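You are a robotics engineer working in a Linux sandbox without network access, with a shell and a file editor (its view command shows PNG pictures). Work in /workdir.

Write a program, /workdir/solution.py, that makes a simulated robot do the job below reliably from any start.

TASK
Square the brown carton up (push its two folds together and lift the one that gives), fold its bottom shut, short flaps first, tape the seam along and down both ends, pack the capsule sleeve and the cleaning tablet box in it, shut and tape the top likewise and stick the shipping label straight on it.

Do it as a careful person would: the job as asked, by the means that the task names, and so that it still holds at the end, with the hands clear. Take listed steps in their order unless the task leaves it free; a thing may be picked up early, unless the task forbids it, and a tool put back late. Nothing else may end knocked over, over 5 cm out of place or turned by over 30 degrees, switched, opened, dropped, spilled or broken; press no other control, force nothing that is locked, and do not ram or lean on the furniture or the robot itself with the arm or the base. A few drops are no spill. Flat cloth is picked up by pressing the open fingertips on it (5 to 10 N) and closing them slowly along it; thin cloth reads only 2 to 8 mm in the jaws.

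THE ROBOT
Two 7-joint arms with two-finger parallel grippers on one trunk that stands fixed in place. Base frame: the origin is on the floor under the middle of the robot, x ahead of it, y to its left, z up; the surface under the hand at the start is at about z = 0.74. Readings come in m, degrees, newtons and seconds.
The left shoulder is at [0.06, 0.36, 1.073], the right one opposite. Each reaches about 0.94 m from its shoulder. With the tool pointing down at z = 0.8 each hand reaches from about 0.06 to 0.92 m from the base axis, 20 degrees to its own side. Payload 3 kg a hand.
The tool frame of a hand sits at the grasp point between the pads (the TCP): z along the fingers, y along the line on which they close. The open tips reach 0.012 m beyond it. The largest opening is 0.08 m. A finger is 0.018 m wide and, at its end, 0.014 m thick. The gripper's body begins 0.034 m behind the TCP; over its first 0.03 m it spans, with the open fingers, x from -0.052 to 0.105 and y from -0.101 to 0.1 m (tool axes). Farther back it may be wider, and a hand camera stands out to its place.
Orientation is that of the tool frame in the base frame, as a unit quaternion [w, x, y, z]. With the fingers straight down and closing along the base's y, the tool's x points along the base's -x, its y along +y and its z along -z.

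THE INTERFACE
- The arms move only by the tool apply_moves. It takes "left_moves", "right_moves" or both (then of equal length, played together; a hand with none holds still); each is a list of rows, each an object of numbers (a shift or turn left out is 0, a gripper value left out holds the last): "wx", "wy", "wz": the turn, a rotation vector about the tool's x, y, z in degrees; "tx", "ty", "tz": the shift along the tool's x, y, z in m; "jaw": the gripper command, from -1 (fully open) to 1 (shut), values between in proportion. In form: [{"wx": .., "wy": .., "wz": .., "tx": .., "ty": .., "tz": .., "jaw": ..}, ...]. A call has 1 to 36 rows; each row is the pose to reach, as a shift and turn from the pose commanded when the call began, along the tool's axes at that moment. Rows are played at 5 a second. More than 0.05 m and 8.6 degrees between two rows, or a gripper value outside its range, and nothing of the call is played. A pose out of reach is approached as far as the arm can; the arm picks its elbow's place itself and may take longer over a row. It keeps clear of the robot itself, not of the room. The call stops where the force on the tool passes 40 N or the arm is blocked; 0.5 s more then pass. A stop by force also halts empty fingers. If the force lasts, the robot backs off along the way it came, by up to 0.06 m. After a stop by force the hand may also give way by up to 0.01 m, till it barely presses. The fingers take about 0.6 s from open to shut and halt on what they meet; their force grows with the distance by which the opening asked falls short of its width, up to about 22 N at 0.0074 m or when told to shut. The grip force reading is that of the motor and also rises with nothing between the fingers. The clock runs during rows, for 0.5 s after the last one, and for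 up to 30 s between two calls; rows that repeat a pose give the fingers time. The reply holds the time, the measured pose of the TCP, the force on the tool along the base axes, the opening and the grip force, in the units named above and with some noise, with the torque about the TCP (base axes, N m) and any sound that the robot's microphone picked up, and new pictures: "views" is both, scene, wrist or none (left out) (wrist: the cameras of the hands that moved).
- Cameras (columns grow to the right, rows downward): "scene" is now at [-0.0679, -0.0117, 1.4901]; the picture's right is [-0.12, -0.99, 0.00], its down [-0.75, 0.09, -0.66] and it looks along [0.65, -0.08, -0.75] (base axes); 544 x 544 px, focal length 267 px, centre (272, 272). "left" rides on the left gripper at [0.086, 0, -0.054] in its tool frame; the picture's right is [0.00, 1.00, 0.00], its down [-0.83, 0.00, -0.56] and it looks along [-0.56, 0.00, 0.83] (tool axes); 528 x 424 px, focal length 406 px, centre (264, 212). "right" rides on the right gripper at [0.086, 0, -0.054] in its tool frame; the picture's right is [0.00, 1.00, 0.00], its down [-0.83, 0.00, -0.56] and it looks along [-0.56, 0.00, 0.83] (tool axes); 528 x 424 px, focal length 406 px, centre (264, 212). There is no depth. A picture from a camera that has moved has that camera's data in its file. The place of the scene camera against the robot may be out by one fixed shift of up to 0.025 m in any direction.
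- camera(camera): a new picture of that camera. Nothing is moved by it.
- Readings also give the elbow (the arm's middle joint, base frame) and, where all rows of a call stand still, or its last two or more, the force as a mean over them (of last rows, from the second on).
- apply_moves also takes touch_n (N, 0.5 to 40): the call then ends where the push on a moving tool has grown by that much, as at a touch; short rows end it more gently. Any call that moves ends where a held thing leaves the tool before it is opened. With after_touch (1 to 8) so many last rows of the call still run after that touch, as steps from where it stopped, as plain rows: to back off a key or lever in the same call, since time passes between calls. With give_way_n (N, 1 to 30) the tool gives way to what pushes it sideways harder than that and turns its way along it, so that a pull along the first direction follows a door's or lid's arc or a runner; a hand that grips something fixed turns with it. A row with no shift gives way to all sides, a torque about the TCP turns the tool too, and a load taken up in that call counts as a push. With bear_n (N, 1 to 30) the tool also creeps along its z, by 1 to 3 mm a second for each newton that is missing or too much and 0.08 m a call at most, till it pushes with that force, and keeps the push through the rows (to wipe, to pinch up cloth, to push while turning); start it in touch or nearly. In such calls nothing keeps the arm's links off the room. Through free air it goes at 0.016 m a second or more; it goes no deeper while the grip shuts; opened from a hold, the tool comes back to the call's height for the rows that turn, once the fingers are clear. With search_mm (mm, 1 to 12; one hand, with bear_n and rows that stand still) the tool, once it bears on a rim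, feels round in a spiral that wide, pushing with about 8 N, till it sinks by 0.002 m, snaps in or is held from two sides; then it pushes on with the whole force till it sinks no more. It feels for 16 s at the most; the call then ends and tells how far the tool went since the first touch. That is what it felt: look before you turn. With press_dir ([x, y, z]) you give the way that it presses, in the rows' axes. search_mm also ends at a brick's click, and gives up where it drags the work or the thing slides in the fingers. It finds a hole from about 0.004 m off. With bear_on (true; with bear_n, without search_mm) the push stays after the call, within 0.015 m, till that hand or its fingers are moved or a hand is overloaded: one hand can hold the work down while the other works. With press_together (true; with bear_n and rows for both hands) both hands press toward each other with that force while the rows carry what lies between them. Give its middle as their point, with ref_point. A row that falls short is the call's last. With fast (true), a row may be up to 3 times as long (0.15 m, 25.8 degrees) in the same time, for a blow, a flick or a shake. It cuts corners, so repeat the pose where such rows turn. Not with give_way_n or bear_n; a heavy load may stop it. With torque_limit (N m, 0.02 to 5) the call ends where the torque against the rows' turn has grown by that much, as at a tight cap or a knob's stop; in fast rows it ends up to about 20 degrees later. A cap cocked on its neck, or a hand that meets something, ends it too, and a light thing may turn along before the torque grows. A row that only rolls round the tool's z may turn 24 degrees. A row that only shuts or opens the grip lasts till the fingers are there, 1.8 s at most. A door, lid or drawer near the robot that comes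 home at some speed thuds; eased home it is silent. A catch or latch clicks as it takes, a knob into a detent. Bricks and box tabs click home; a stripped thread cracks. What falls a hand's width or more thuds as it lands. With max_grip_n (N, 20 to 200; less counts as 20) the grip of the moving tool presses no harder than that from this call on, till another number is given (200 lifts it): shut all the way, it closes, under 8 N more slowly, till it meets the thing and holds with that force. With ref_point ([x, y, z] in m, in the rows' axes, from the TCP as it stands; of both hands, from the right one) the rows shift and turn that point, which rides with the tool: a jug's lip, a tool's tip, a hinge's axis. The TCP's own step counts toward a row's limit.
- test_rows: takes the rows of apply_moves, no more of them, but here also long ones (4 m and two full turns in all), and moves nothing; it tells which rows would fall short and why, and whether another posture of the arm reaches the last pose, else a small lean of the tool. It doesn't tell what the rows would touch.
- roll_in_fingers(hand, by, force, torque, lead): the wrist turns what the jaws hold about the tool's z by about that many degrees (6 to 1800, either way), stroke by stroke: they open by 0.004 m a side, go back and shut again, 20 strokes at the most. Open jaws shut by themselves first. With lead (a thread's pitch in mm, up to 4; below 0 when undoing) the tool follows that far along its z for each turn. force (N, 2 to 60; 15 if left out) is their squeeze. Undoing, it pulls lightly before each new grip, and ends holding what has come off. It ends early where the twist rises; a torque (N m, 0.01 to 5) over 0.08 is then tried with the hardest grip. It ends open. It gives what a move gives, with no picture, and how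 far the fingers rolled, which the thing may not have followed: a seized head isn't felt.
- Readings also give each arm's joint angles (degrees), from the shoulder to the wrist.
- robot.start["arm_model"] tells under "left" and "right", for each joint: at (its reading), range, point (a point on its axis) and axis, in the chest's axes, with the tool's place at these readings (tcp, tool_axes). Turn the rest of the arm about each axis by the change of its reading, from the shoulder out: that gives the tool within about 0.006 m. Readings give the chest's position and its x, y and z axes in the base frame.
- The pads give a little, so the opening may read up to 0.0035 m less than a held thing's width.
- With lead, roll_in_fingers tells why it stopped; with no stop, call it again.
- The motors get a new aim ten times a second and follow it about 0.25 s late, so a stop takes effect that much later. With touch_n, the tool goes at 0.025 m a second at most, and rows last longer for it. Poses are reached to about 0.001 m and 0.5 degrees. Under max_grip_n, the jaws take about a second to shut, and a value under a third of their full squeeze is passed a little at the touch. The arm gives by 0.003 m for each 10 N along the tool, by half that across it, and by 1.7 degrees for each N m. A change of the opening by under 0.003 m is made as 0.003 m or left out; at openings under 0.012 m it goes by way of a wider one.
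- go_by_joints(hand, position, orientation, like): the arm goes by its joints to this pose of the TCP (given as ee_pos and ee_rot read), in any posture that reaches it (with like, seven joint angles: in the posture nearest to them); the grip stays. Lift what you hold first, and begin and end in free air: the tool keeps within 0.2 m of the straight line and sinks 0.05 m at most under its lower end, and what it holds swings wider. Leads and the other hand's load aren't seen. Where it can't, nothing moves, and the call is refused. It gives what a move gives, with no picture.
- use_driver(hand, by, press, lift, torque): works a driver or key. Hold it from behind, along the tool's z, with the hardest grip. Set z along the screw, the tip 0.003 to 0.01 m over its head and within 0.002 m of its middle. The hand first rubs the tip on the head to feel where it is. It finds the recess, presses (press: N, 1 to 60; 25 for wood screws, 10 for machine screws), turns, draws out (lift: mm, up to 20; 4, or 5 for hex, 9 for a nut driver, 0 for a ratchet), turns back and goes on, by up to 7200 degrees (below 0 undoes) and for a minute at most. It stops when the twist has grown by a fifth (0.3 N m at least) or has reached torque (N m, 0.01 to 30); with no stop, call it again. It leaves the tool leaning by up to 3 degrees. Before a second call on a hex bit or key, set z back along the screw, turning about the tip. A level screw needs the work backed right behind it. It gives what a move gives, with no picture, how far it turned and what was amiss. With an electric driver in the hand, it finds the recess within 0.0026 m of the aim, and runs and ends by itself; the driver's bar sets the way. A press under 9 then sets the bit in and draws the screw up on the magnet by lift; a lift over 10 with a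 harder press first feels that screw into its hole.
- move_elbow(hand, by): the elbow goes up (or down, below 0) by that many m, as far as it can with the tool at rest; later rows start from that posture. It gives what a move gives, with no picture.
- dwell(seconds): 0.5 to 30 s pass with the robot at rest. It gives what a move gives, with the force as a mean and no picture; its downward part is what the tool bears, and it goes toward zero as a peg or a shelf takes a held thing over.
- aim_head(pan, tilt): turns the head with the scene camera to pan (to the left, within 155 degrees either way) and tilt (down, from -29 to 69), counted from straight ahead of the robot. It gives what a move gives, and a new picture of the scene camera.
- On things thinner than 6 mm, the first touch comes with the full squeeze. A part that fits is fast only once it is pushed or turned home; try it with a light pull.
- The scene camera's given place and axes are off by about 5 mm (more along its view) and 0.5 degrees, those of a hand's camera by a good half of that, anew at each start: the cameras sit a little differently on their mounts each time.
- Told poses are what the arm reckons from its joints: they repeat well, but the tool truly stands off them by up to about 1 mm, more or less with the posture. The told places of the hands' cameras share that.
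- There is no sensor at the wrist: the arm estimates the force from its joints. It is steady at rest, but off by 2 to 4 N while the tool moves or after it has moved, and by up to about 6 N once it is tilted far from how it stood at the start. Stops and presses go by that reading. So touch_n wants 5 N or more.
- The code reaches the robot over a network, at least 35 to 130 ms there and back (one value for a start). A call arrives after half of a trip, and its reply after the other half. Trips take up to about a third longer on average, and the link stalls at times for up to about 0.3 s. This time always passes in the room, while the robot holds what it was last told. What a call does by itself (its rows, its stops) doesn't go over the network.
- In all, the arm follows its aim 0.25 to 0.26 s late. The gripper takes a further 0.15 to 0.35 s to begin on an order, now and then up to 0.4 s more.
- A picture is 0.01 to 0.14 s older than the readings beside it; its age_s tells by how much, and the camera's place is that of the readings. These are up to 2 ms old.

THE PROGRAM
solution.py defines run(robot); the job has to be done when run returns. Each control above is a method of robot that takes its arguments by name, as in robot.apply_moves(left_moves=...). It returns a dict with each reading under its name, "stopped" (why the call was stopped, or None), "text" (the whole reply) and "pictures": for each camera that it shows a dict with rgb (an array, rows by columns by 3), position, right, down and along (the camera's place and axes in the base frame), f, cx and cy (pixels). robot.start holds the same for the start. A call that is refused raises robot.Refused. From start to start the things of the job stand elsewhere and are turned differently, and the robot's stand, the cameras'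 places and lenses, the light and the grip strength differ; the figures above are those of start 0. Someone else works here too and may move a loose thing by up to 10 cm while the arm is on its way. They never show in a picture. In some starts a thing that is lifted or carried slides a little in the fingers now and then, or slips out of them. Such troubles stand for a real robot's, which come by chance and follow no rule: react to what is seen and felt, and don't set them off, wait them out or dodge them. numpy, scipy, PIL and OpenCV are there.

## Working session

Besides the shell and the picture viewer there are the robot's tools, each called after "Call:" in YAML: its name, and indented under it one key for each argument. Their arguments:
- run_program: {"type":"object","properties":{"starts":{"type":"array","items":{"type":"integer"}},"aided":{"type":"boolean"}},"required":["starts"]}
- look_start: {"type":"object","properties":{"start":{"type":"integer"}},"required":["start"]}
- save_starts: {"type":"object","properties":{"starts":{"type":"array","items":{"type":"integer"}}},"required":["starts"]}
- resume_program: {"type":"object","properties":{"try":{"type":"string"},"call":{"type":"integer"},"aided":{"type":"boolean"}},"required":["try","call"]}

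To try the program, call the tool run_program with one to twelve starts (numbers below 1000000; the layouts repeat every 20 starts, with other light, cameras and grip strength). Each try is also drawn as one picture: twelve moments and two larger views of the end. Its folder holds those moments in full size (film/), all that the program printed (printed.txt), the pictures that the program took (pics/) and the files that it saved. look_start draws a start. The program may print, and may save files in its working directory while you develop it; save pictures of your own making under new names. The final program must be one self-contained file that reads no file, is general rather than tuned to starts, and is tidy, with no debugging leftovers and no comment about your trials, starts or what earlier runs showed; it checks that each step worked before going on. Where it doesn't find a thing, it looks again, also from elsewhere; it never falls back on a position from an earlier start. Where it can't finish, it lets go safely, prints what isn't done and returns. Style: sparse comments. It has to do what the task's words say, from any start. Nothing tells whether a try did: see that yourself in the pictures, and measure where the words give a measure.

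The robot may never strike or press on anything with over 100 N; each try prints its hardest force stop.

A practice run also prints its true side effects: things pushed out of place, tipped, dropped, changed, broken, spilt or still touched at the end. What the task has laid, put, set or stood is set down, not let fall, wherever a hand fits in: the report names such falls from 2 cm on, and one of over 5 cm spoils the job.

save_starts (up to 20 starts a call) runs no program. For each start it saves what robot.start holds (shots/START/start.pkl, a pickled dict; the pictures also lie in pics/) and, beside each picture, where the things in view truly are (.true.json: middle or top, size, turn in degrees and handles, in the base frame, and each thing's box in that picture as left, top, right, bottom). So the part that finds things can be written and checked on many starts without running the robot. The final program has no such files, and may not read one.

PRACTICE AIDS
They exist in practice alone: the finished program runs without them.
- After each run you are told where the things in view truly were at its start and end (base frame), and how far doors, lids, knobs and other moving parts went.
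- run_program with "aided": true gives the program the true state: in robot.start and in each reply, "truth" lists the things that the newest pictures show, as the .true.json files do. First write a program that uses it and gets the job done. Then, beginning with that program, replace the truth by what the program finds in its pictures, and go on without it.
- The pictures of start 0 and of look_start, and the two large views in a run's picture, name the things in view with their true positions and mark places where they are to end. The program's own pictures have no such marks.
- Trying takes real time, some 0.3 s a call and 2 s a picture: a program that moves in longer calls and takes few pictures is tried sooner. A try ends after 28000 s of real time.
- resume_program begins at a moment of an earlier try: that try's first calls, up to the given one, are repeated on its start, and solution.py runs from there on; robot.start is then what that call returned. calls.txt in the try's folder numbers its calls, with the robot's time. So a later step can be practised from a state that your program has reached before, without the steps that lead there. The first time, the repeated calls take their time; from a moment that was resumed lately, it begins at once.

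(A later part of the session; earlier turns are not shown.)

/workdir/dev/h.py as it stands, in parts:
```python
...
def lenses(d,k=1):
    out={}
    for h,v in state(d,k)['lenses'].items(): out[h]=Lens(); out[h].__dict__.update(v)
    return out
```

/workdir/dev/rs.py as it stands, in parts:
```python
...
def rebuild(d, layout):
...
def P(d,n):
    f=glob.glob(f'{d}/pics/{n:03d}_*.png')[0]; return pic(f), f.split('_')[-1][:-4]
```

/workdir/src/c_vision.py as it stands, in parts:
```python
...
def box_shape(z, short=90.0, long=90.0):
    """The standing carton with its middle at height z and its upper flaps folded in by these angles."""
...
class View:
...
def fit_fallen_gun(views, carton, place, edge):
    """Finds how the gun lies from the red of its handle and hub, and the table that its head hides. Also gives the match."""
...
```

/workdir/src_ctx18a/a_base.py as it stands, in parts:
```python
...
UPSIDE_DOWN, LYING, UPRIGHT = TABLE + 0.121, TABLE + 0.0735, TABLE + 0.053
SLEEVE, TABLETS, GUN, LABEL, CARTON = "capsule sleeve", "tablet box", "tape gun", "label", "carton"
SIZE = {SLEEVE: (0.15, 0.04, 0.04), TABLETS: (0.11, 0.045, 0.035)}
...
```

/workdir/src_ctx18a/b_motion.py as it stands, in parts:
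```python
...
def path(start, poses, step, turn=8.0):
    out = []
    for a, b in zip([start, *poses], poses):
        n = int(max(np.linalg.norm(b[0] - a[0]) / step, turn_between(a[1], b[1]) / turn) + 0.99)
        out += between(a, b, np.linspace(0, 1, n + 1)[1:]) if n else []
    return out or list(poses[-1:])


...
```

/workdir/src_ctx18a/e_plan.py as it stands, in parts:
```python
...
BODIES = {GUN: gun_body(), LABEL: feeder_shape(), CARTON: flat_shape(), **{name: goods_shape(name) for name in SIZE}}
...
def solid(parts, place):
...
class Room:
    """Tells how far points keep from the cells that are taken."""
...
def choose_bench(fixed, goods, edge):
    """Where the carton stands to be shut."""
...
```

```bash
cd /workdir && cat src/c_vision.py; cat dev/rs.py; cat dev/dead.py
```

```text
CAMERA_AT = V(0.086, 0, -0.054)
CAMERA_AXES = np.array([[0, 1, 0], [-0.8264, 0, -0.5631], [-0.5631, 0, 0.8264]])
# Two edges at which a finger's dark tip meets its white shank: tool frame, y from the pad.
FINGER_EDGES = np.array([[[0.009, 0.0091, 0.0093], [0.009, 0.0091, -0.0053]], [[0.009, 0.008, -0.0053], [0.0, 0.0082, -0.0053]]])


def disc(x, y, radius, zs):
    return np.array([(x + radius * np.cos(a), y + radius * np.sin(a), z) for a in np.arange(16) * np.pi / 8 for z in zs])


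def flat_shape():
    return [block((-0.121, 0.121), (-0.1715, 0.1715), (TABLE, TABLE + 0.008))]


def tube_shape(lean=0.0, far=0.121):
    points = block((-0.121, far), (-HALF[1], HALF[1]), (TABLE, TABLE + 2 * HALF[0]))
    return [points + np.outer(points[:, 2] - LYING, np.tan(np.radians(lean)) * Y)]


def box_shape(z, short=90.0, long=90.0):
    """The standing carton with its middle at height z and its upper flaps folded in by these angles."""
    parts = [block((-HALF[0], HALF[0]), (-HALF[1], HALF[1]), (TABLE, z + 0.05))]
    for angle, out, reach, width, up in ((short, Y, 0.1025, 0.068, 0.0465), (long, X, 0.0725, 0.1, 0.051)):
        a = np.radians(min(angle, 90))
        for s in (-1, 1):
            parts.append(np.array([(z + up + d * np.cos(a)) * Z + s * (reach - d * np.sin(a)) * out + w * np.cross(Z, out)
                                   for d in (0, FLAP) for w in (-width, width)]))
    return parts


def gun_shape():
    return [block((-0.058, 0.069), (-0.01, 0.01), (TABLE + 0.016, TABLE + 0.042)), disc(0.13, 0.026, 0.037, [TABLE + 0.055])]


def gun_body():
    return [block((-0.06, 0.09), (-0.012, 0.015), (TABLE, TABLE + 0.045)), disc(0.13, 0.026, 0.054, (TABLE, TABLE + 0.058)),
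            block((0.17, 0.247), (-0.045, -0.005), (TABLE, TABLE + 0.058))]


def fallen(points, lie):
    """Points of the gun, moved to how it lies after a fall: (x, y, yaw, z, pitch, roll)."""
    return placed((points - GUN_Z * Z) @ (rot(Y, lie[4]) @ rot(X, lie[5])).T + lie[3] * Z, lie)


def goods_shape(name):
    length, width, height = SIZE[name]
    return [block((-length / 2, length / 2), (-width / 2, width / 2), (TABLE, TABLE + height))]


def label_shape(z=LABEL_Z):
    return [block((-LABEL_HALF[0], LABEL_HALF[0]), (-LABEL_HALF[1], LABEL_HALF[1]), [z])]


def feeder_shape():
    return [block((-0.034, 0.086), (-0.059, 0.059), (TABLE, LABEL_Z - 0.001))] + label_shape()


def within(x, low, high, soft=0.05):
    return np.clip(0.5 + np.minimum(x - low, high - x) / (2 * soft), 0, 1)


def climb(score, start, stride, halvings):
    at, stride = np.array(start, float), np.array(stride, float)
    best = score(at)
    for _ in range(halvings):
        for _ in range(12):
            before = best
            for move in filter(any, (*np.diag(stride), *np.diag(-stride))):
                rating = score(at + move)
                if rating > best:
                    at, best = at + move, rating
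            if best == before:
                break
        stride /= 2
    return at, best


def greys(picture, blur):
    return cv2.GaussianBlur(np.log(picture["rgb"].astype(np.float32).mean(2) + 8), (0, 0), blur)


def pixels_at(image, picture, rays):
    pixels = rays[..., :2] / rays[..., 2:] * picture["f"] + (picture["cx"], picture["cy"]) - 0.5
    return cv2.remap(image, np.float32(pixels), None, cv2.INTER_LINEAR, borderMode=cv2.BORDER_REPLICATE)


class Lens:
    """What is learnt about one camera: the table's tint in it, and how it sits off its told place."""

    def __init__(self):
        self.tint, self.shift, self.tilt = None, np.zeros(3), np.eye(3)

    def place(self, picture):
        told = np.array([picture["right"], picture["down"], picture["along"]], float)
        return np.array(picture["position"]) + self.shift @ told, self.tilt @ told

    def calibrate(self, pictures, gap):
        for _ in range(2):
            self.find_shift(pictures, gap)
            self.find_tilt(pictures)
        self.find_shift(pictures, gap)

    def find_shift(self, pictures, gap):
        picture, grey = pictures[0], np.mean([greys(picture, 0.8) for picture in pictures], 0)
        edge = np.vstack([np.linspace(*ends, 16)[1:-1] for ends in FINGER_EDGES]) + gap / 2 * Y
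        sides = [(np.vstack([edge + k * Y, (edge + k * Y) * (1, -1, 1)]) - CAMERA_AT) @ CAMERA_AXES.T for k in (4e-4, -4e-4)]

        def contrast(shifts):
            light, dark = (pixels_at(grey, picture, (points - np.reshape(shifts, (-1, 1, 3))) @ self.tilt.T) for points in sides)
            return np.clip(light - dark, -1, 1.2).mean(1)

        across = np.linspace(-0.007, 0.007, 29)
        shifts = block(across, across, 2 * across)
        shift, rating = climb(lambda v: contrast(v)[0], shifts[contrast(shifts).argmax()], (3e-4, 3e-4, 6e-4), 4)
        if rating > 0.4:
            self.shift = shift

    def find_tilt(self, pictures):
        """Two pictures from one place, rolled about the line of sight, agree only under the true tilt."""
        details = [greys(picture, 1.2) - greys(picture, 5) for picture in pictures]
        (eye, axes_now), across = self.place(pictures[0]), np.linspace(-0.36, 0.36, 140)
        rays = block(across, across, [1])
        rays = rays[np.hypot(*rays.T[:2]) < 0.36] @ axes_now
        points = eye + rays * (TABLE - eye[2]) / rays[:, 2:]

        def agreement(angles):
            self.tilt = rot(X, angles[0]) @ rot(Y, angles[1])
            places = [self.place(picture) for picture in pictures]
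            return np.corrcoef([pixels_at(detail, picture, (points[None] - at) @ turn.T)[0]
                                for detail, picture, (at, turn) in zip(details, pictures, places)])[0, 1]

        angles, rating = climb(agreement, (0, 0), (0.3, 0.3), 6)
        agreement(angles * (rating > 0.5))


class View:
    def __init__(self, picture, lens, edge=0.0, gap=0.08):
        self.eye, self.axes = lens.place(picture)
        self.f, self.centre = picture["f"], V(picture["cx"], picture["cy"]) - 0.5
        self.rgb = rgb = cv2.GaussianBlur(picture["rgb"].astype(np.float32), (0, 0), 0.7) + 4
        self.shape = rgb.shape[:2]
        tint = np.log(rgb[..., ::2] / rgb[..., 1:2])
        ground = self.on_plane(np.dstack(np.indices(self.shape)[::-1]), TABLE)
        fingers = [block((-0.011, 0.011), (s * (gap / 2 - 0.003), s * (gap / 2 + 0.024)), (0.014, -0.034)) for s in (-1, 1)]
        fingers = self.draw([self.eye + ((part - CAMERA_AT) @ CAMERA_AXES.T - lens.shift) @ self.axes for part in fingers], (0, 0, 0))
        self.over_table = (ground[..., 0] > edge) & (fingers == 0)
        if lens.tint is None:
            sample = tint[(abs(ground[..., 0] - 0.6) < 0.22) & (abs(ground[..., 1]) < 0.6)]
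            sample = sample[within(sample[:, 1] - sample[:, 0], 0.1, 0.7) > 0.5]
            lens.tint = np.median(sample, 0)
            for _ in range(3):
                lens.tint = np.median(sample[np.linalg.norm(sample - lens.tint, axis=1) < 0.1], 0)
        red, blue = np.moveaxis(tint - lens.tint, 2, 0)
        overexposed = rgb[..., 2] > 254
        self.table = within(red, -0.17, 0.07, 0.025) * np.maximum(within(blue, -0.07, 0.2, 0.025), overexposed)
        self.light = rgb[..., 1] / min(165, np.median(rgb[..., 1][self.table >= min(0.5, self.table.max())]))
        neutral = within(red, 0.05, 0.3, 0.025) * within(blue, -0.32, -0.05, 0.025)
        bright = within(self.light, 1.35, 9, 0.15)
        self.colours = {
            CARTON: within(red, 0.2, 0.85) * within(blue, -1.6, -0.3),
            GUN: within(red, 0.88, 3, 0.1) * within(blue, -0.62, 0.1, 0.1),
            "purple": within(red, 0.25, 2) * within(blue, 0.1, 2),
            "stripe": within(red, -3, -0.3) * within(blue, 0.1, 2),
            "grey": neutral,
            LABEL: neutral * bright}
        glare = bright * within(red, 0.05, 0.6) * within(blue, -0.28, 2)
        self.colours[SLEEVE] = np.maximum(self.colours["purple"], glare)
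        self.colours["red"] = np.maximum(self.colours[GUN], within(red, 0.5, 3, 0.1) * within(blue, -0.3, 0.05))
        white = within(rgb.min(2), 235, 999, 10)
        self.colours[TABLETS] = np.max([within(red, -3, -0.17), neutral * within(self.light, 0.55, 9, 0.1), white], axis=0)
        scale = self.f / abs(self.eye[2] - TABLE)
        inner = ndimage.distance_transform_edt(cv2.blur(self.table, (5, 5)) < 0.5) > 0.07 * scale
        large = ndimage.distance_transform_edt(~inner) < 0.07 * scale + 2 if inner.any() else inner
        beside_paper = ndimage.distance_transform_edt(cv2.blur(neutral, (5, 5)) < 0.7) < 0.03 * scale
        self.weights = {SLEEVE: 1 - 0.5 * glare, CARTON: 1 - 0.7 * beside_paper}
        self.colours[TABLETS] = np.maximum(self.colours[TABLETS] * ~large, within(red, -3, -0.17))
        for name, size in ((SLEEVE, 0.008), (TABLETS, 0.005), (LABEL, 0.008)):
            k = int(size * scale) // 2 * 2 + 3
            self.colours[name] = cv2.morphologyEx(self.colours[name], cv2.MORPH_CLOSE, np.ones((k, k)))

    def project(self, points):
        d = (points - self.eye) @ self.axes.T
        return self.centre + self.f * d[..., :2] / np.maximum(d[..., 2:], 0.02)

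    def on_plane(self, pixels, z):
        rays = (pixels - self.centre) / self.f @ self.axes[:2] + self.axes[2]
        return self.eye + rays * (z - self.eye[2]) / np.minimum(rays[..., 2:], -1e-3)

    def sample(self, image, points):
        return cv2.remap(np.float32(image), np.float32(self.project(points)), None, cv2.INTER_LINEAR)

    def draw(self, parts, place):
        mask = np.zeros(self.shape, np.uint8)
        for part in parts:
            cv2.fillConvexPoly(mask, cv2.convexHull(np.int32(16 * self.project(placed(part, place)))), 1, shift=4)
        return mask

    def total(self, image, parts, place=(0, 0, 0)):
        mask = self.draw(parts, place)
        return cv2.mean(image, mask)[0] * cv2.countNonZero(mask)

    def evidence(self, colour):
        """For each pixel, how much it speaks for (above 0) or against a thing of this colour being there."""
        own, weight = self.colours[colour], self.weights.get(colour, 1)
        against = {LABEL: 1.0, CARTON: 0.25 + 0.75 * np.maximum(self.table, self.colours["grey"])}.get(colour, 0.25 + 0.75 * self.table)
        return cv2.GaussianBlur(np.float32((own * weight - (1 - own) * against) * self.over_table), (0, 0), 1.0)

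    def fit(self, colour, shape, guesses, stride=(0.016, 0.016, 8), halvings=7, whole=True):
        """Lays the outline of shape(*rest) over that colour. Gives (x, y, yaw, *rest) and the match. Near ties go to the first guess."""
        evidence = self.evidence(colour)

        def score(v):
            return self.total(evidence, shape(*v[3:]), v)

        results = [climb(score, guess, stride, 2) for guess in guesses]
        rough = max(results, key=lambda result: result[1] * (1.012 if result is results[0] else 1))[0]
        best = climb(score, rough, np.array(stride) / 4, halvings - 2)[0]
        parts = shape(*best[3:])
        return best, self.match(colour, parts, best) * (self.share_seen(parts, best) if whole else 1)

    def match(self, colour, parts, place):
        inside, own = self.draw(parts, place), np.float32(self.colours[colour])
        rim = cv2.dilate(inside, np.ones((11, 11))) - cv2.dilate(inside, np.ones((3, 3)))
        return cv2.mean(own, inside * self.over_table)[0] * (1 - cv2.mean(own, rim * self.over_table)[0])

    def share_seen(self, parts, place):
        pixels = self.project(placed(np.vstack(parts), place))
        return np.mean(np.all((pixels > -10) & (pixels < V(*self.shape[::-1]) + 10), axis=1))

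    def holds(self, name, carton):
        opening = self.draw([block((-0.07, 0.07), (-0.1, 0.1), [UPRIGHT + 0.05])], carton)
        colour = self.colours["purple"] if name == SLEEVE else self.colours["grey"] * (self.light > 0.4)
        return cv2.mean(np.float32(colour), opening)[0] > 0.045

    def tape_contrast(self, carton, side, z):
        """How much the middle of an end wall differs in colour from its flanks at this height."""
        def colour(xs):
            points = placed(block(xs, [side * HALF[1]], z + np.linspace(-0.005, 0.005, 11)), carton)
            return np.log(self.sample(self.rgb, points[None])[0].mean(0))

        middle, flank = np.linspace(-0.01, 0.01, 21), np.linspace(0.04, 0.055, 16)
        return np.linalg.norm(colour(middle) - (colour(flank) + colour(-flank)) / 2)

    def table_starts(self):
        """For lines across the table, the x at which its top begins."""
        xs, ys = np.arange(0.1, 0.5, 0.002), np.arange(-0.6, 0.5, 0.02)
        points = block(xs, ys, [TABLE]).reshape(len(xs), len(ys), 3)
        top = self.sample(self.table, points) > 0.5
        first = np.argmax(ndimage.binary_opening(top, np.ones((12, 1))), 0)
        in_sight = self.sample(np.ones(self.shape), points)[first - 4, np.arange(len(ys))] > 0.99
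        return list(xs[first][in_sight & (first > 4)])

    def blobs(self, colour, z, least):
        """The middles, at height z, of the largest patches of a colour within reach."""
        mask = np.uint8((self.colours[colour] > 0.5) & self.over_table)
        _, _, stats, middles = cv2.connectedComponentsWithStats(mask)
        points = self.on_plane(middles[1:], z)
        areas = stats[1:, 4] * (np.linalg.norm(points - self.eye, axis=1) / self.f) ** 2
        good = (areas > least) & (points[:, 0] < 0.85) & (abs(points[:, 1]) < 0.65)
        return points[good][np.argsort(-areas[good])][:5]

    def search(self, name, shape):
        """Looks all over the picture for a thing. Gives the best match and its place."""
        colour, least, turns = {CARTON: (CARTON, 0.012, (-45, 0, 45)), GUN: (GUN, 0.0012, range(0, 360, 30)),
                                SLEEVE: ("purple", 0.0004, (0, 45, 90, 135)), TABLETS: ("stripe", 0.0001, (0, 45, 90, 135)),
                                LABEL: (LABEL, 0.002, (-60, 0, 60))}[name]
        rated = [(0.0, None)]
        for middle in self.blobs(colour, np.vstack(shape())[:, 2].mean(), least):
            offset = V(0.11, 0.02, 0) * (name == GUN)
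            place, match = self.fit(name, shape, [(*(middle - rot(Z, a) @ offset)[:2], a) for a in turns], halvings=6)
            place[2] = wrap(place[2], 360 if name == GUN else 180)
            if name == LABEL:
                rim = self.draw(feeder_shape(), place) - self.draw(label_shape(), place)
                match *= cv2.mean(np.float32((self.light < 1.25) & (self.colours["grey"] + (self.light < 0.45) > 0.3)), rim)[0]
            rated.append((match, place))
        return max(rated, key=lambda result: result[0])


def fit_fallen_gun(views, carton, place, edge):
    """Finds how the gun lies from the red of its handle and hub, and the table that its head hides. Also gives the match."""
    (handle, hub), head, room = gun_shape(), gun_body()[1:], Room(solid(carton[:1], place))
    images = [(np.maximum(view.evidence("red"), np.float32(view.draw(carton, place)) - 1), np.float32(view.table)) for view in views]
    corners = np.vstack([handle, *head])

    def reds(view, lie):
        over, under = np.linalg.norm(fallen(V(GUN_Z + 1, GUN_Z - 1)[:, None] * Z, lie) - view.eye, axis=1)
        parts = (handle, hub) if over < under else (np.minimum(handle, (0.05, 1, 1)), hub[hub[:, 1] > 0.039] - 0.051 * Z)
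        return [fallen(part, lie) for part in parts]

    def score(lie):
        hiding, points = [fallen(part, lie) for part in head], fallen(corners, lie)
        seen = sum(view.total(red, reds(view, lie)) - 0.3 * view.total(table, hiding) for view, (red, table) in zip(views, images))
        return seen - 2e5 * max(0, TABLE - 0.008 - points[:, 2].min(), -0.015 - room.clearance(points), edge + 0.02 - hiding[0][:, 0].mean())

    def best(guesses, stride=V(0.012, 0.012, 8, 0.012, 8, 24)):
        return max((climb(score, guess, stride, 2) for guess in sorted(guesses, key=score)[-7:]), key=lambda result: result[1])[0]

    guesses = []
    for pitch, roll in ((-21, -90), (-8, 90), *itertools.product((-20, 0, 12, 25, 40), (0, 180))):
        z = TABLE - fallen(corners, (0, 0, 0, 0, pitch, roll))[:, 2].min()
        guesses += [V(*at[:2], yaw, z, pitch, roll) for view in views for at in view.blobs("red", z, 0.0006) for yaw in range(0, 360, 15)]
    if not guesses:
        return None, 0.0
    x, y, yaw, z, pitch, roll = best(guesses)
    lie = best([V(x, y, yaw + 90 - 90 * s, z, s * pitch, roll + turn) for s in (1, -1) for turn in (0, 90, 180, 270)])
    lie = climb(score, lie, (0.006, 0.006, 4, 0.006, 4, 12), 4)[0]
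    return lie, sorted(view.match("red", reds(view, lie)[:1], (0, 0, 0)) for view in views)[-2]


# rebuild a Job's survey from a FINAL run's pictures
import sys; sys.path.insert(0,'/workdir/dev')
from h import *
class B: pass
def rebuild(d, layout):
    start=pickle.load(open(f'/workdir/shots/{layout}/start.pkl','rb'))
    job=Job.__new__(Job); job.lenses={h:Lens() for h in HANDS}
    P={h:[pic(f) for f in pics(d,h)[1:3]] for h in HANDS}
    for h in HANDS: job.lenses[h].calibrate(P[h],0.08)
    starts=sum((View(P[h][0],job.lenses[h]).table_starts() for h in HANDS),[]); job.edge=float(np.percentile(starts,25))
    views=[View(P[h][i],job.lenses[h],job.edge) for i in (0,1) for h in HANDS]
    job.places={n:max((v.search(n,sh) for v in views),key=lambda r:r[0])[1] for n,sh in SHAPES.items()}
    job.clutter=clutter(views[:2],job.places)
    job.bot=B(); job.bot.arms={h:Arm(start['arm_model'][h],np.array(start['chest position'])) for h in HANDS}
    job.start=start
    return job
def P(d,n):
    f=glob.glob(f'{d}/pics/{n:03d}_*.png')[0]; return pic(f), f.split('_')[-1][:-4]
# offline: does the gun recovery's planner reach home from random lies?  python dev/dead.py N [seed]
import sys; sys.path.insert(0,'/workdir/dev')
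from rs import *
from multiprocessing import Pool
LAY=pickle.load(open('/workdir/dev/layouts.pkl','rb'))
def case(k):
    rng=np.random.default_rng(k); o=LAY[k%20]; z=(UPRIGHT,UPSIDE_DOWN)[k//20%2]
    room=Room(o['clutter'],solid(BODIES[LABEL],o['places'][LABEL]),solid(box_shape(z,85,48),o['bench']))
    while True:
        roll=180*(rng.random()<0.4); hub=V(rng.uniform(o['edge']+0.04,0.7),rng.uniform(-0.58,0.15),rng.uniform(-180,180))
        lie=V(*hub,GUN_Z,0,roll); lie[:2]+=hub[:2]-fallen(GUN_HUB,lie)[:2]
        if room.clearance(fallen(GUN_POINTS,lie))>0 and fallen(GUN_POINTS,lie)[:,0].min()>o['edge']-0.07: return o,room,lie
def go(k):
    o,room,lie=case(k); first=lie.copy(); t=time.time()
    arms={h:Arm(o['start']['arm_model'][h],np.array(o['start']['chest position'])) for h in HANDS}
    job=Job.__new__(Job); job.bot=B(); job.bot.arms=arms; job.edge=o['edge']; job.places=dict(o['places']); job.shapes={CARTON:flat_shape()}
    job.passes=lambda f:True; job.room=lambda *a,**k:room; log=[]; st={'lie':lie}
    job.find_fallen_gun=lambda: st['lie'].copy()
    def right(rise,carry,lay):
        p,r=lay[-1]; yaw=np.degrees(np.arctan2(*(carry[-2][0]-p)[1::-1])); st['lie']=V(*(p-rot(Z,yaw)@GUN_TAIL)[:2],yaw,GUN_Z,0,0); log.append('R%.0f'%sum(np.degrees(Rotation.from_matrix(b[1]@a[1].T).as_rotvec()[2]) for a,b in zip(carry,carry[1:-1])))
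    def slide(h,poses):
        lie=st['lie']; turn=sum(np.degrees(Rotation.from_matrix(b[1]@a[1].T).as_rotvec()[2]) for a,b in zip(poses,poses[1:]))
        new=lie+V(0,0,turn,0,0,0); new[:2]+=poses[-1][0][:2]-fallen(GUN_HUB,new)[:2]; st['lie']=new
        log.append('S%s%.0f/%.0f'%(h[0],100*np.linalg.norm((poses[-1][0]-poses[1][0])[:2]),turn))
    job.right_gun=right; job.slide_gun=slide
    try: job.fetch_gun(o['places'][GUN]); ok=True
    except Failed: ok=False
    return k,ok,first,log,time.time()-t
if __name__=='__main__':
    ks=eval(sys.argv[1])
    with Pool(2) as p: out=p.map(go,ks,1)
    for k,ok,first,log,t in out:
        if not ok or any('!' in l for l in log) or len(ks)<25 or t>25 or len(log)>3: print(k,'ok' if ok else 'DEAD',first[[0,1,2,5]].round(2),' '.join(log),'%.0fs'%t)
    print(sum(o[1] for o in out),'of',len(out),'clean',sum(o[1] and not any('!' in l for l in o[3]) for o in out),'mean t %.1f'%np.mean([o[4] for o in out]),'moves %.1f'%np.mean([len(o[3]) for o in out]))
```

```bash
cd /workdir && ls runs | grep ^154; ls runs/154_start6006 runs/154_start6006/film | head -40; cat runs/154_start6006/printed.txt; echo; cat runs/154_start6004/printed.txt; cat dev/h.py; cat dev/mkstate.py; cat mkdev.py; cat x.sh
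```

```text
154_start6000
154_start6001
154_start6002
154_start6003
154_start6004
154_start6005
154_start6006
154_start6007
154_start6008
154_start6009
runs/154_start6006:
calls.txt
film
film.png
pics
printed.txt
solution.py

runs/154_start6006/film:
00_0s.png
01_30s.png
02_56s.png
03_82s.png
04_111s.png
05_147s.png
06_194s.png
07_270s.png
08_356s.png
09_454s.png
10_573s.png
11_685s.png
Trouble in the step 'tape the bottom': the arm was stopped: stopped in row 8 (right hand): the held thing left the tool; the commanded pose is now the measured one
Trouble in the step 'tape the bottom': the tape gun is out of reach
Trouble in the step 'tape the bottom': the tape gun is out of reach
Trouble in the step 'tape the bottom': the tape gun is out of reach
Trouble in the step 'tape the bottom': the tape gun is out of reach
Trouble in the step 'tape the bottom': the tape gun is out of reach
Trouble in the step 'tape the bottom': the tape gun is out of reach
Trouble in the step 'tape the bottom': the tape gun is out of reach
Not done: tape the bottom; lay the carton on its side; stand it upright; spread the top's long flaps; pack the capsule sleeve; pack the tablet box; fold the top's short flaps; fold the top's long flaps; tape the top; stick the label on

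Trouble in the step 'tape the top': the arm was stopped: stopped in row 6 (right hand): the held thing left the tool; the commanded pose is now the measured one
Trouble in the step 'tape the top': the arm was stopped: stopped in row 12 (right hand): the held thing left the tool; the commanded pose is now the measured one
Trouble in the step 'tape the top': the tape gun is out of reach
Trouble in the step 'tape the top': the tape gun is out of reach
Not done: put the tape gun back
# offline harness: from h import *
import sys,pickle,time,glob,json,os
from PIL import Image
for _f in sorted(glob.glob('/workdir/src/[a-f]_*.py')): exec(open(_f).read())
np.set_printoptions(precision=3, suppress=True, linewidth=200)
def pic(f):
    j=json.load(open(f[:-4]+'.json')); j['rgb']=np.array(Image.open(f).convert('RGB')); return j
def rundir(p): return glob.glob(f'/workdir/runs/{p}*')[0]
def pics(d,h): return sorted(glob.glob(f'{d}/pics/*_{h}.png'))
def state(d,k): return pickle.load(open(f'{d}/state{k}.pkl','rb'))
def lenses(d,k=1):
    out={}
    for h,v in state(d,k)['lenses'].items(): out[h]=Lens(); out[h].__dict__.update(v)
    return out
# state14.pkl for resuming a FINAL run after the top strip: mkstate.py DIR LAYOUT CALL carton(x y yaw) gun(x y yaw)
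import sys; sys.path.insert(0,'/workdir/dev')
from rs import *
d,layout,call=sys.argv[1],int(sys.argv[2]),int(sys.argv[3]); v=list(map(float,sys.argv[4:]))
job=rebuild(d,layout); places=dict(job.places); places[GUN]=V(*v[3:6])
bench=choose_bench(Room(job.clutter,*(solid(BODIES[n],places[n]) for n in (GUN,LABEL))),Room(job.clutter,*(solid(BODIES[n],places[n]) for n in SIZE)),job.edge)
places[CARTON]=V(*v[:3]); places[SLEEVE]=places[TABLETS]=places[CARTON]; print('bench',bench)
pickle.dump({"call":call,"start":{n:job.start[n] for n in ("arm_model","chest position")},"aim":None,"lenses":{c:l.__dict__ for c,l in job.lenses.items()},
  "job":dict(places=places,shapes={CARTON:box_shape(UPRIGHT,90,90)},edge=job.edge,clutter=job.clutter,bench=bench,strips=[UPSIDE_DOWN,UPRIGHT],fresh_strip=True)},open(d+'/state14.pkl','wb'))
#!/usr/bin/env python
# mkdev.py FIRST LAST [run folder prefix]
import os,sys,glob,pickle,zlib,base64
first,last=int(sys.argv[1]),int(sys.argv[2]); state=''; call=0
if len(sys.argv)>3:
    d=glob.glob(f'/workdir/runs/{sys.argv[3]}*')[0]; raw=open(glob.glob(f'{d}/**/state{first}.pkl',recursive=True)[0],'rb').read()
    state=base64.b64encode(zlib.compress(raw)).decode(); call=pickle.loads(raw)['call']; print(d.split('/')[-1],'call',call)
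s=''.join(open(f).read() for f in sorted(glob.glob('/workdir/src/[a-f]_*.py')))+open('/workdir/src/z_dev.py').read().replace('#STATE',f'FIRST, LAST, CALL0, TRIES, STATE = {first}, {last}, {call}, {os.environ.get("TRIES", 2)}, "{state}"')
open('/workdir/solution.py','w').write(s); compile(s,'s','exec')
#!/bin/bash
# x.sh file [FIRST prefix]: dev build + experiment file (redefines run or Job methods)
/workdir/mkdev.py ${2:-0} ${3:-17} $4 && cat $1 >> /workdir/solution.py && python -m py_compile /workdir/solution.py
```

```bash
cd /workdir && cat src/z_dev.py; cat dev/e1.py | head -40; sed -n 125,175p runs/154_start6006/calls.txt | cut -c1-200
```

```text
import base64, pickle, sys, traceback, zlib
np.set_printoptions(precision=3, suppress=True, linewidth=200)
#STATE
LOG = open("log.txt", "w", buffering=1)
VERBOSE = FIRST > 0


def log(*a, loud=False):
    print(*a, file=LOG)
    if loud or VERBOSE:
        print(*a)


WATCH = {"capsule sleeve": "cap", "cleaning tablet box": "tab", "red tape gun": "gun", "label feeder": "feeder", "brown carton": "carton"}


class Spy:
    def __init__(self, robot):
        self.r, self.start, self.Refused, self.n, self.T, self.t = robot, robot.start, robot.Refused, CALL0, {}, 0
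        self.last, self.seen, self.inhand, self.shots = robot.start, {}, {}, []

    def watch(self, reply):
        for t in reply.get("truth", []):
            n = WATCH.get(t["name"])
            if n is None:
                continue
            c = V(*t["centre"])
            poses = {}
            for h in HANDS:
                w, x, y, z = self.last[h + "_ee_rot"]
                poses[h] = V(*self.last[h + "_ee_pos"]), Rotation.from_quat([x, y, z, w]).as_matrix()
            h = min(HANDS, key=lambda h: np.linalg.norm(poses[h][0] - c))
            d = np.linalg.norm(poses[h][0] - c)
            holder = [k for k, v in self.job.held.items() if v[0][:3] == n or v[0] == GUN and n == "gun"]
            if holder:
                rel = poses[holder[0]][1].T @ (c - poses[holder[0]][0])
                if n in self.inhand and np.linalg.norm(rel - self.inhand[n]) > 0.004:
                    log("  SLID", self.n, n, (1000 * self.inhand[n]).round(), (1000 * rel).round(), t["yaw"], t.get("tilt"), loud=np.linalg.norm(rel - self.inhand[n]) > 0.008 and not (n != 'gun' and poses[holder[0]][0][2] < 0.83 and self.t > 400))
                    self.inhand[n] = rel
                self.inhand.setdefault(n, rel)
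            else:
                if n in self.seen and n not in self.inhand and np.linalg.norm(c - self.seen[n][0]) > 0.015 and (n != "carton" or min(d, self.seen[n][1]) > 0.19):
                    log("  MOVED", n, "calls", self.seen[n][2], self.n, "t%.0f" % self.t, self.seen[n][0], c, "tcp %.2f>%.2f" % (self.seen[n][1], d), loud=n != "carton" or self.n - self.seen[n][2] < 3)
                self.inhand.pop(n, None)
            self.seen[n] = c, d, self.n

    def __getattr__(self, name):
        def call(**kw):
            before = self.last
            try:
                reply = getattr(self.r, name)(**kw)
            except self.Refused as e:
                log("  ! refused", name, kw.get("hand"), str(e)[:150], loud=name != "go_by_joints")
                raise
            self.n += 1
            self.t = reply.get("time_s", self.t)
            if "time_s" in reply:
                self.last = reply
            for line in reply["text"].split("\n"):
                if "short" in line or "leant" in line or ("heard" in line and "rip" not in line and "snap" not in line) or "stopped in" in line:
                    log("  !", self.n, line[:200 if "short" in line else 100], loud="as much as was asked" not in line)
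            if name == "go_by_joints":
                h = kw["hand"]
                arm, q0, q1 = self.job.bot.arms[h], *(np.radians(r[h + "_joint angles"]) for r in (before, reply))
                poses = [arm.forward(q0 + (q1 - q0) * k)[:2] for k in np.linspace(0, 1, 15)]
                tops = np.array([p - r[:, 2] * d for p, r in poses for d in (0.21, 0.255)])
                lamp = np.maximum(1.39 - tops[:, 2], 0.57 - 0.47 * (tops[:, 2] - 1.39) - tops[:, 0])[tops[:, 1] > -0.25]
                print("  J", self.n, h[0], *np.degrees(q0).round().astype(int), ">", *np.degrees(q1).round().astype(int), "low %.2f lamp %.2f" % (hand_points(poses)[:, 2].min(), lamp.min(initial=1) - 0.05), file=LOG)
            self.T = {t["name"].replace("brown carton ", ""): t for t in reply.get("truth", [])} or self.T
            self.shots = self.shots[-5:] + list(reply.get("pictures", {}).items())
            self.watch(reply)
            return reply
        return call


def true_place(T, name):
    if name in SIZE:
        t = T.get("capsule sleeve" if name == SLEEVE else "cleaning tablet box")
        return t and V(*t["centre"][:2], t["yaw"])
    if name == LABEL:
        t = T.get("shipping label")
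        return t and V(*t["centre"][:2], t["yaw"] + 90)
    if name == GUN:
        t = T.get("red tape gun")
        return t and V(*t["handles"][0][:2], t["yaw"])
    w = T.get("back wall")
    if w and w["now"] > 170:
        a = wrap(np.degrees(np.arctan2(w["axis"][1], w["axis"][0])), 180)
        return V(*(V(*w["centre"]) + rot(Z, a) @ V(0, 0.07, 0))[:2], a)
    for a, c, turn in (("left", "right", 0), ("back", "front", 90)):
        for end in ("bottom", "top"):
            if f"{a} {end} flap" in T and f"{c} {end} flap" in T:
                p, q = (np.array(T[f"{n} {end} flap"]["pivot"]) for n in (a, c))
                if abs(p[2] - q[2]) < 0.02 and p[2] > 0.825:
                    return V(*(p + q)[:2] / 2, np.degrees(np.arctan2(*(p - q)[1::-1])) - 90 + turn)
    if w and abs(w["axis"][2]) < 0.3:
        return V(*w["centre"][:2], np.degrees(np.arctan2(w["axis"][1], w["axis"][0])))


def short(v):
    if isinstance(v, (np.ndarray, tuple, list)):
        v = np.asarray(v, float)
        return str(v.round().astype(int) if abs(v).max() > 1.2 and not isinstance(v, tuple) else v.round(3)).replace("  ", " ")
    return "%.4f" % v if isinstance(v, (float, np.floating)) else str(v)[:40]


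def note(self, tag, *a):
    T = self.robot.T
    if tag in SHAPES:
        p = true_place(T, tag)
        err = "?" if p is None else "%.0f %.0f %.1f" % (*(a[0] - [*p, *a[0][3:]])[:2] * 1000, wrap(a[0][2] - p[2], 180))
        fl = " ".join(f"{n[0]}{n.split()[1][0]}{t['now']:.0f}" for n, t in sorted(T.items()) if "now" in t and n[0] in "bl") if tag == CARTON else ""
        log(" ", tag[:3], "%.3f %.3f" % tuple(a[0][:2]), a[0][2:].round(1), "m%.2f" % a[1], "err", err, fl, loud=a[1] < 0.65)
    elif tag == "fallen":
        t = T.get("red tape gun")
        log("  fallen", self.robot.n, "-" if a[0] is None else "%.3f %.3f %.0f z%.3f p%.0f r%.0f" % (*a[0][:2], wrap(a[0][2]), a[0][3], *wrap(a[0][4:])), "m%.2f" % a[1], len(a[2]),
            "| true", t and "%.3f %.3f %.0f z%.3f tilt %s" % (*t["handles"][0][:2], t["yaw"], t["handles"][0][2], t.get("tilt")))
        pickle.dump(([(np.uint8(np.clip(self.robot.shots[-len(a[2]) + i][1]["rgb"], 0, 255)), self.robot.shots[-len(a[2]) + i][0], {k: v for k, v in self.robot.shots[-len(a[2]) + i][1].items() if k != "rgb"}) for i in range(len(a[2]))],
                     t, a[0], {c: l.__dict__ for c, l in self.lenses.items()}), open(f"fallen{self.robot.n}.pkl", "wb"))
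    elif tag == "peek":
        out = []
        for h in HANDS:
            v = View(self.picture(h), self.lenses[h], self.edge, self.bot.gap(h))
            if a[0]:
                f, m = v.fit(CARTON, lambda: a[0], [self.places[CARTON]], (0.006, 0.006, 3), 4, whole=False)
                out += [short((f - self.places[CARTON]) * (1000, 1000, 1)), "%.2f" % m]
        log("  peek", self.robot.n, *out)
    elif tag == "trouble":
        log("  TROUBLE c%d" % self.robot.n, [f.name for f in traceback.extract_tb(sys.exc_info()[2])][1:], loud=True)
        log([(self.bot.pose(h)[0], self.bot.last[h + "_joint angles"]) for h in HANDS])
        self.picture("scene")
    else:
        log(" ", tag, *map(short, a))


Job.note = note


def run(robot):
    spy = Spy(robot)
    state = pickle.loads(zlib.decompress(base64.b64decode(STATE))) if STATE else None
    if state:
        spy.start = {**robot.start, **state["start"]}
    job = spy.job = Job(spy)
    if state:
        job.__dict__.update(state["job"])
        job.bot.aim = state["aim"] or job.bot.aim
        job.__dict__.pop("gun_load", None)
        job.shapes = job.shapes or {CARTON: box_shape(UPRIGHT if FIRST > 8 else UPSIDE_DOWN, 85, 48)}
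        job.seen = type("Blind", (), {"holds": lambda *a: False})()
        for c in HANDS:
            d = state["lenses"][c]
            job.lenses[c].__dict__.update(d if isinstance(d, dict) else {"tint": d[0], "shift": d[1]})

    def save(k):
        pickle.dump({"call": spy.n, "start": {n: spy.start[n] for n in ("arm_model", "chest position")}, "aim": job.bot.aim,
                     "lenses": {c: l.__dict__ for c, l in job.lenses.items()},
                     "job": {n: v for n, v in job.__dict__.items() if n not in ("robot", "bot", "lenses", "seen")}}, open(f"state{k}.pkl", "wb"))

    plan = job.steps()
    for k in range(FIRST, min(LAST, len(plan))):
        save(k)
        log(k, plan[k].what[:24], "t%.0f c%d" % (spy.t, spy.n))
        if not job.carry_out(plan[max(0, k - 1)], plan[k]):
            log("GAVE UP", k, loud=True)
            break
        if k == 1:
            log("  edge %.3f" % job.edge, "bench", job.bench, "flat", job.choose_flat(*SIZE))
    else:
        save(k + 1)
        log("END", k + 1, loud=True)
    if LAST >= len(plan):
        job.withdraw()


_see_flaps, _count = Job.see_flaps, [0]


def see_flaps(self, z, short, long, goods=()):
    """practice only: shift the carton away and back in every flap state"""
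    _see_flaps(self, z, short, long, goods)
    bench, s = self.bench, (-1) ** _count[0]
    _count[0] += 1
    log("  SHIFT", round(z, 3), short, long)
    self.bench = bench + V(0.012, 0.025 * s, 9 * s)
    try:
        _see_flaps(self, z, short, long, goods)
    finally:
        self.bench = bench
    _see_flaps(self, z, short, long, goods)


Job.see_flaps = see_flaps
125 346.1 s go_by_joints
126 348.5 s apply_moves
127 348.5 s camera
128 349.9 s apply_moves
129 352.3 s apply_moves
130 354.0 s apply_moves
131 356.3 s apply_moves
132 358.2 s apply_moves
133 358.3 s camera
134 360.9 s apply_moves
135 363.0 s apply_moves
136 365.5 s apply_moves
137 367.6 s apply_moves
138 369.8 s apply_moves
139 371.0 s apply_moves
140 374.7 s go_by_joints
141 375.9 s apply_moves
142 378.1 s apply_moves
143 379.3 s apply_moves
144 381.2 s go_by_joints
145 383.8 s apply_moves
146 383.9 s camera
147 385.6 s apply_moves
148 387.9 s go_by_joints
149 389.0 s apply_moves
150 390.6 s apply_moves
151 390.6 s camera
152 393.9 s apply_moves
153 393.9 s camera
154 399.1 s apply_moves
155 399.1 s camera
156 400.4 s apply_moves
157 401.7 s apply_moves
158 408.6 s go_by_joints
159 411.0 s apply_moves
160 411.0 s camera
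161 425.1 s apply_moves
162 426.3 s apply_moves
163 428.2 s go_by_joints
164 430.7 s apply_moves
165 430.8 s camera
166 432.5 s apply_moves
167 434.8 s go_by_joints
168 435.9 s apply_moves
169 437.3 s apply_moves
170 437.4 s camera
171 440.6 s apply_moves
172 440.7 s camera
173 445.8 s apply_moves
174 445.8 s camera
175 447.1 s apply_moves
```

```bash
cd /workdir && ls runs/154_start6006/pics | grep png | tail -70 | tr '\n' ' '; echo; ls runs/154_start6004/pics | grep png | tail -50 | tr '\n' ' '; cat dev/mont.py; cat dev/cl.py
```

```text
000_left.png 000_right.png 000_scene.png 005_left.png 006_right.png 008_left.png 009_right.png 013_right.png 016_right.png 028_right.png 035_left.png 047_left.png 053_right.png 061_left.png 065_right.png 073_left.png 078_left.png 102_left.png 107_left.png 116_left.png 122_left.png 133_left.png 138_left.png 148_left.png 152_right.png 157_left.png 164_right.png 178_left.png 183_right.png 185_right.png 188_right.png 193_right.png 199_left.png 204_right.png 206_right.png 208_right.png 213_right.png 218_left.png 224_right.png 226_right.png 228_right.png 232_right.png 238_left.png 243_right.png 245_right.png 247_right.png 252_right.png 257_left.png 260_right.png 263_right.png 265_right.png 269_right.png 273_left.png 276_right.png 278_right.png 280_right.png 284_right.png 288_left.png 291_right.png 293_right.png 295_right.png 299_right.png 
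231_left.png 237_left.png 247_left.png 251_left.png 253_left.png 265_left.png 269_left.png 271_left.png 283_left.png 287_left.png 298_left.png 303_left.png 314_left.png 319_right.png 324_left.png 331_right.png 345_left.png 350_right.png 352_right.png 357_right.png 361_right.png 375_right.png 377_right.png 379_right.png 384_right.png 400_right.png 402_right.png 404_right.png 408_right.png 414_left.png 419_right.png 424_left.png 430_right.png 471_left.png 476_right.png 478_right.png 483_right.png 488_right.png 497_left.png 502_right.png 504_right.png 506_right.png 510_right.png 515_left.png 517_left.png 522_left.png 523_right.png 526_left.png 534_right.png 563_left.png import sys
from PIL import Image, ImageDraw
out=sys.argv[1]; cols=int(sys.argv[2]); scale=float(sys.argv[3]); fs=sys.argv[4:]
ims=[]
for f in fs:
    rotate=f.endswith(':r')
    f=f[:-2] if rotate else f
    im=Image.open(f).convert('RGB')
    if rotate: im=im.rotate(180)
    im=im.resize((int(im.width*scale),int(im.height*scale)),Image.LANCZOS)
    ImageDraw.Draw(im).text((3,3),f.split('/')[-1],fill=(255,255,0))
    ims.append(im)
W=max(i.width for i in ims);H=max(i.height for i in ims)
m=Image.new('RGB',(W*cols,H*((len(ims)+cols-1)//cols)))
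for j,im in enumerate(ims): m.paste(im,((j%cols)*W,(j//cols)*H))
m.save(out)
import sys; sys.path.insert(0,'/workdir/dev')
from h import *
def top(d):
    s=state(d,1)['job']; c=s['clutter']; h=c.sum(2).astype(np.float32)
    img=cv2.applyColorMap(np.uint8(np.clip(h*12+60*(h>0),0,255)),cv2.COLORMAP_INFERNO)[...,::-1].copy()
    for n,p in s['places'].items(): img[solid(BODIES[n],p).any(2)]+=np.uint8([0,90,0])
    img=cv2.resize(img[::-1,::-1],None,fx=4,fy=4,interpolation=cv2.INTER_NEAREST)
    cv2.putText(img,d.split('/')[-1],(5,15),0,0.5,(255,255,255)); return img
if __name__=='__main__':
    ds=[rundir(p) for p in sys.argv[1:]]
    ims=[top(d) for d in ds]
    if len(ds)==1:
        ps=[np.array(Image.open(f).convert('RGB')) for f in (pics(ds[0],'left')[1],pics(ds[0],'right')[1])]
        row=np.hstack(ps); ims=[np.vstack([row,np.pad(ims[0],((0,0),(0,row.shape[1]-ims[0].shape[1]),(0,0)))])]
    else:
        ims+= [ims[0]*0]*(len(ims)%2); ims=[np.vstack([np.hstack(ims[i:i+2]) for i in range(0,len(ims),2)])]
    Image.fromarray(ims[0]).save('/tmp/cl.png')
```

View /workdir/runs/154_start6006/film/11_685s.png

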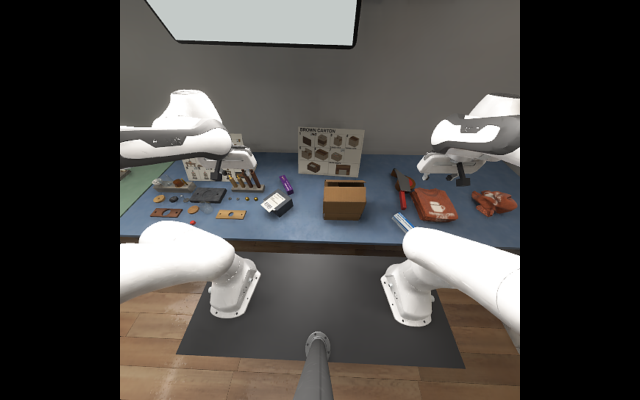

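```bash
cd /workdir && d=runs/154_start6006/pics; e=runs/154_start6004/pics; python dev/mont.py /tmp/m.png 4 0.75 $d/183_right.png $d/185_right.png $d/188_right.png $d/193_right.png $e/476_right.png $e/478_right.png $e/483_right.png $e/488_right.png
cat > /tmp/a.py <<'EOF'
import sys; sys.path.insert(0,'/workdir/dev')
from rs import *
import pickle
out={}
for d,lay,ns,z in (('154_start6006',6,(183,185,188,193),UPSIDE_DOWN),('154_start6004',4,(476,478,483,488),UPRIGHT)):
    d='/workdir/runs/'+d
    job=rebuild(d,lay); print({k:v.round(3) for k,v in job.places.items()},job.edge)
    places=job.places
    bench=choose_bench(Room(job.clutter,*(solid(BODIES[n],places[n]) for n in (GUN,LABEL))),Room(job.clutter,*(solid(BODIES[n],places[n]) for n in SIZE)),job.edge)
    views=[View(P(d,n)[0],job.lenses[R]) for n in ns]
    lie,m=fit_fallen_gun(views,box_shape(z,85,48),bench,job.edge); print(bench,lie,m)
    out[lay]=dict(clutter=job.clutter,places=places,edge=job.edge,bench=bench,lie=lie,start=job.start,z=z,lenses={h:l.__dict__ for h,l in job.lenses.items()})
pickle.dump(out,open('/workdir/dev/fail154.pkl','wb'))
EOF
python /tmp/a.py
```

```text
{'carton': array([  0.38,  -0.16, -15.  ]), 'tape gun': array([ 0.492, -0.442,  0.   ]), 'label': array([  0.417,   0.271, -39.   ]), 'capsule sleeve': array([ 0.61 , -0.057, 71.   ]), 'tablet box': array([ 0.576, -0.261, 39.25 ])} 0.23200000000000012
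[ 0.43 -0.12 -2.  ] [  0.49   -0.48  350.      0.763  -1.5   174.   ] 0.858334766068543
{'carton': array([ 0.428, -0.082, 15.75 ]), 'tape gun': array([ 0.472, -0.388, -2.25 ]), 'label': array([  0.603,   0.17 , -25.   ]), 'capsule sleeve': array([ 0.436,  0.241, 18.25 ]), 'tablet box': array([  0.656,  -0.224, -35.75 ])} 0.28200000000000014
[ 0.42 -0.11 -8.  ] [  0.499  -0.517  24.5     0.823  15.    -18.   ] 0.8443637288480841
```

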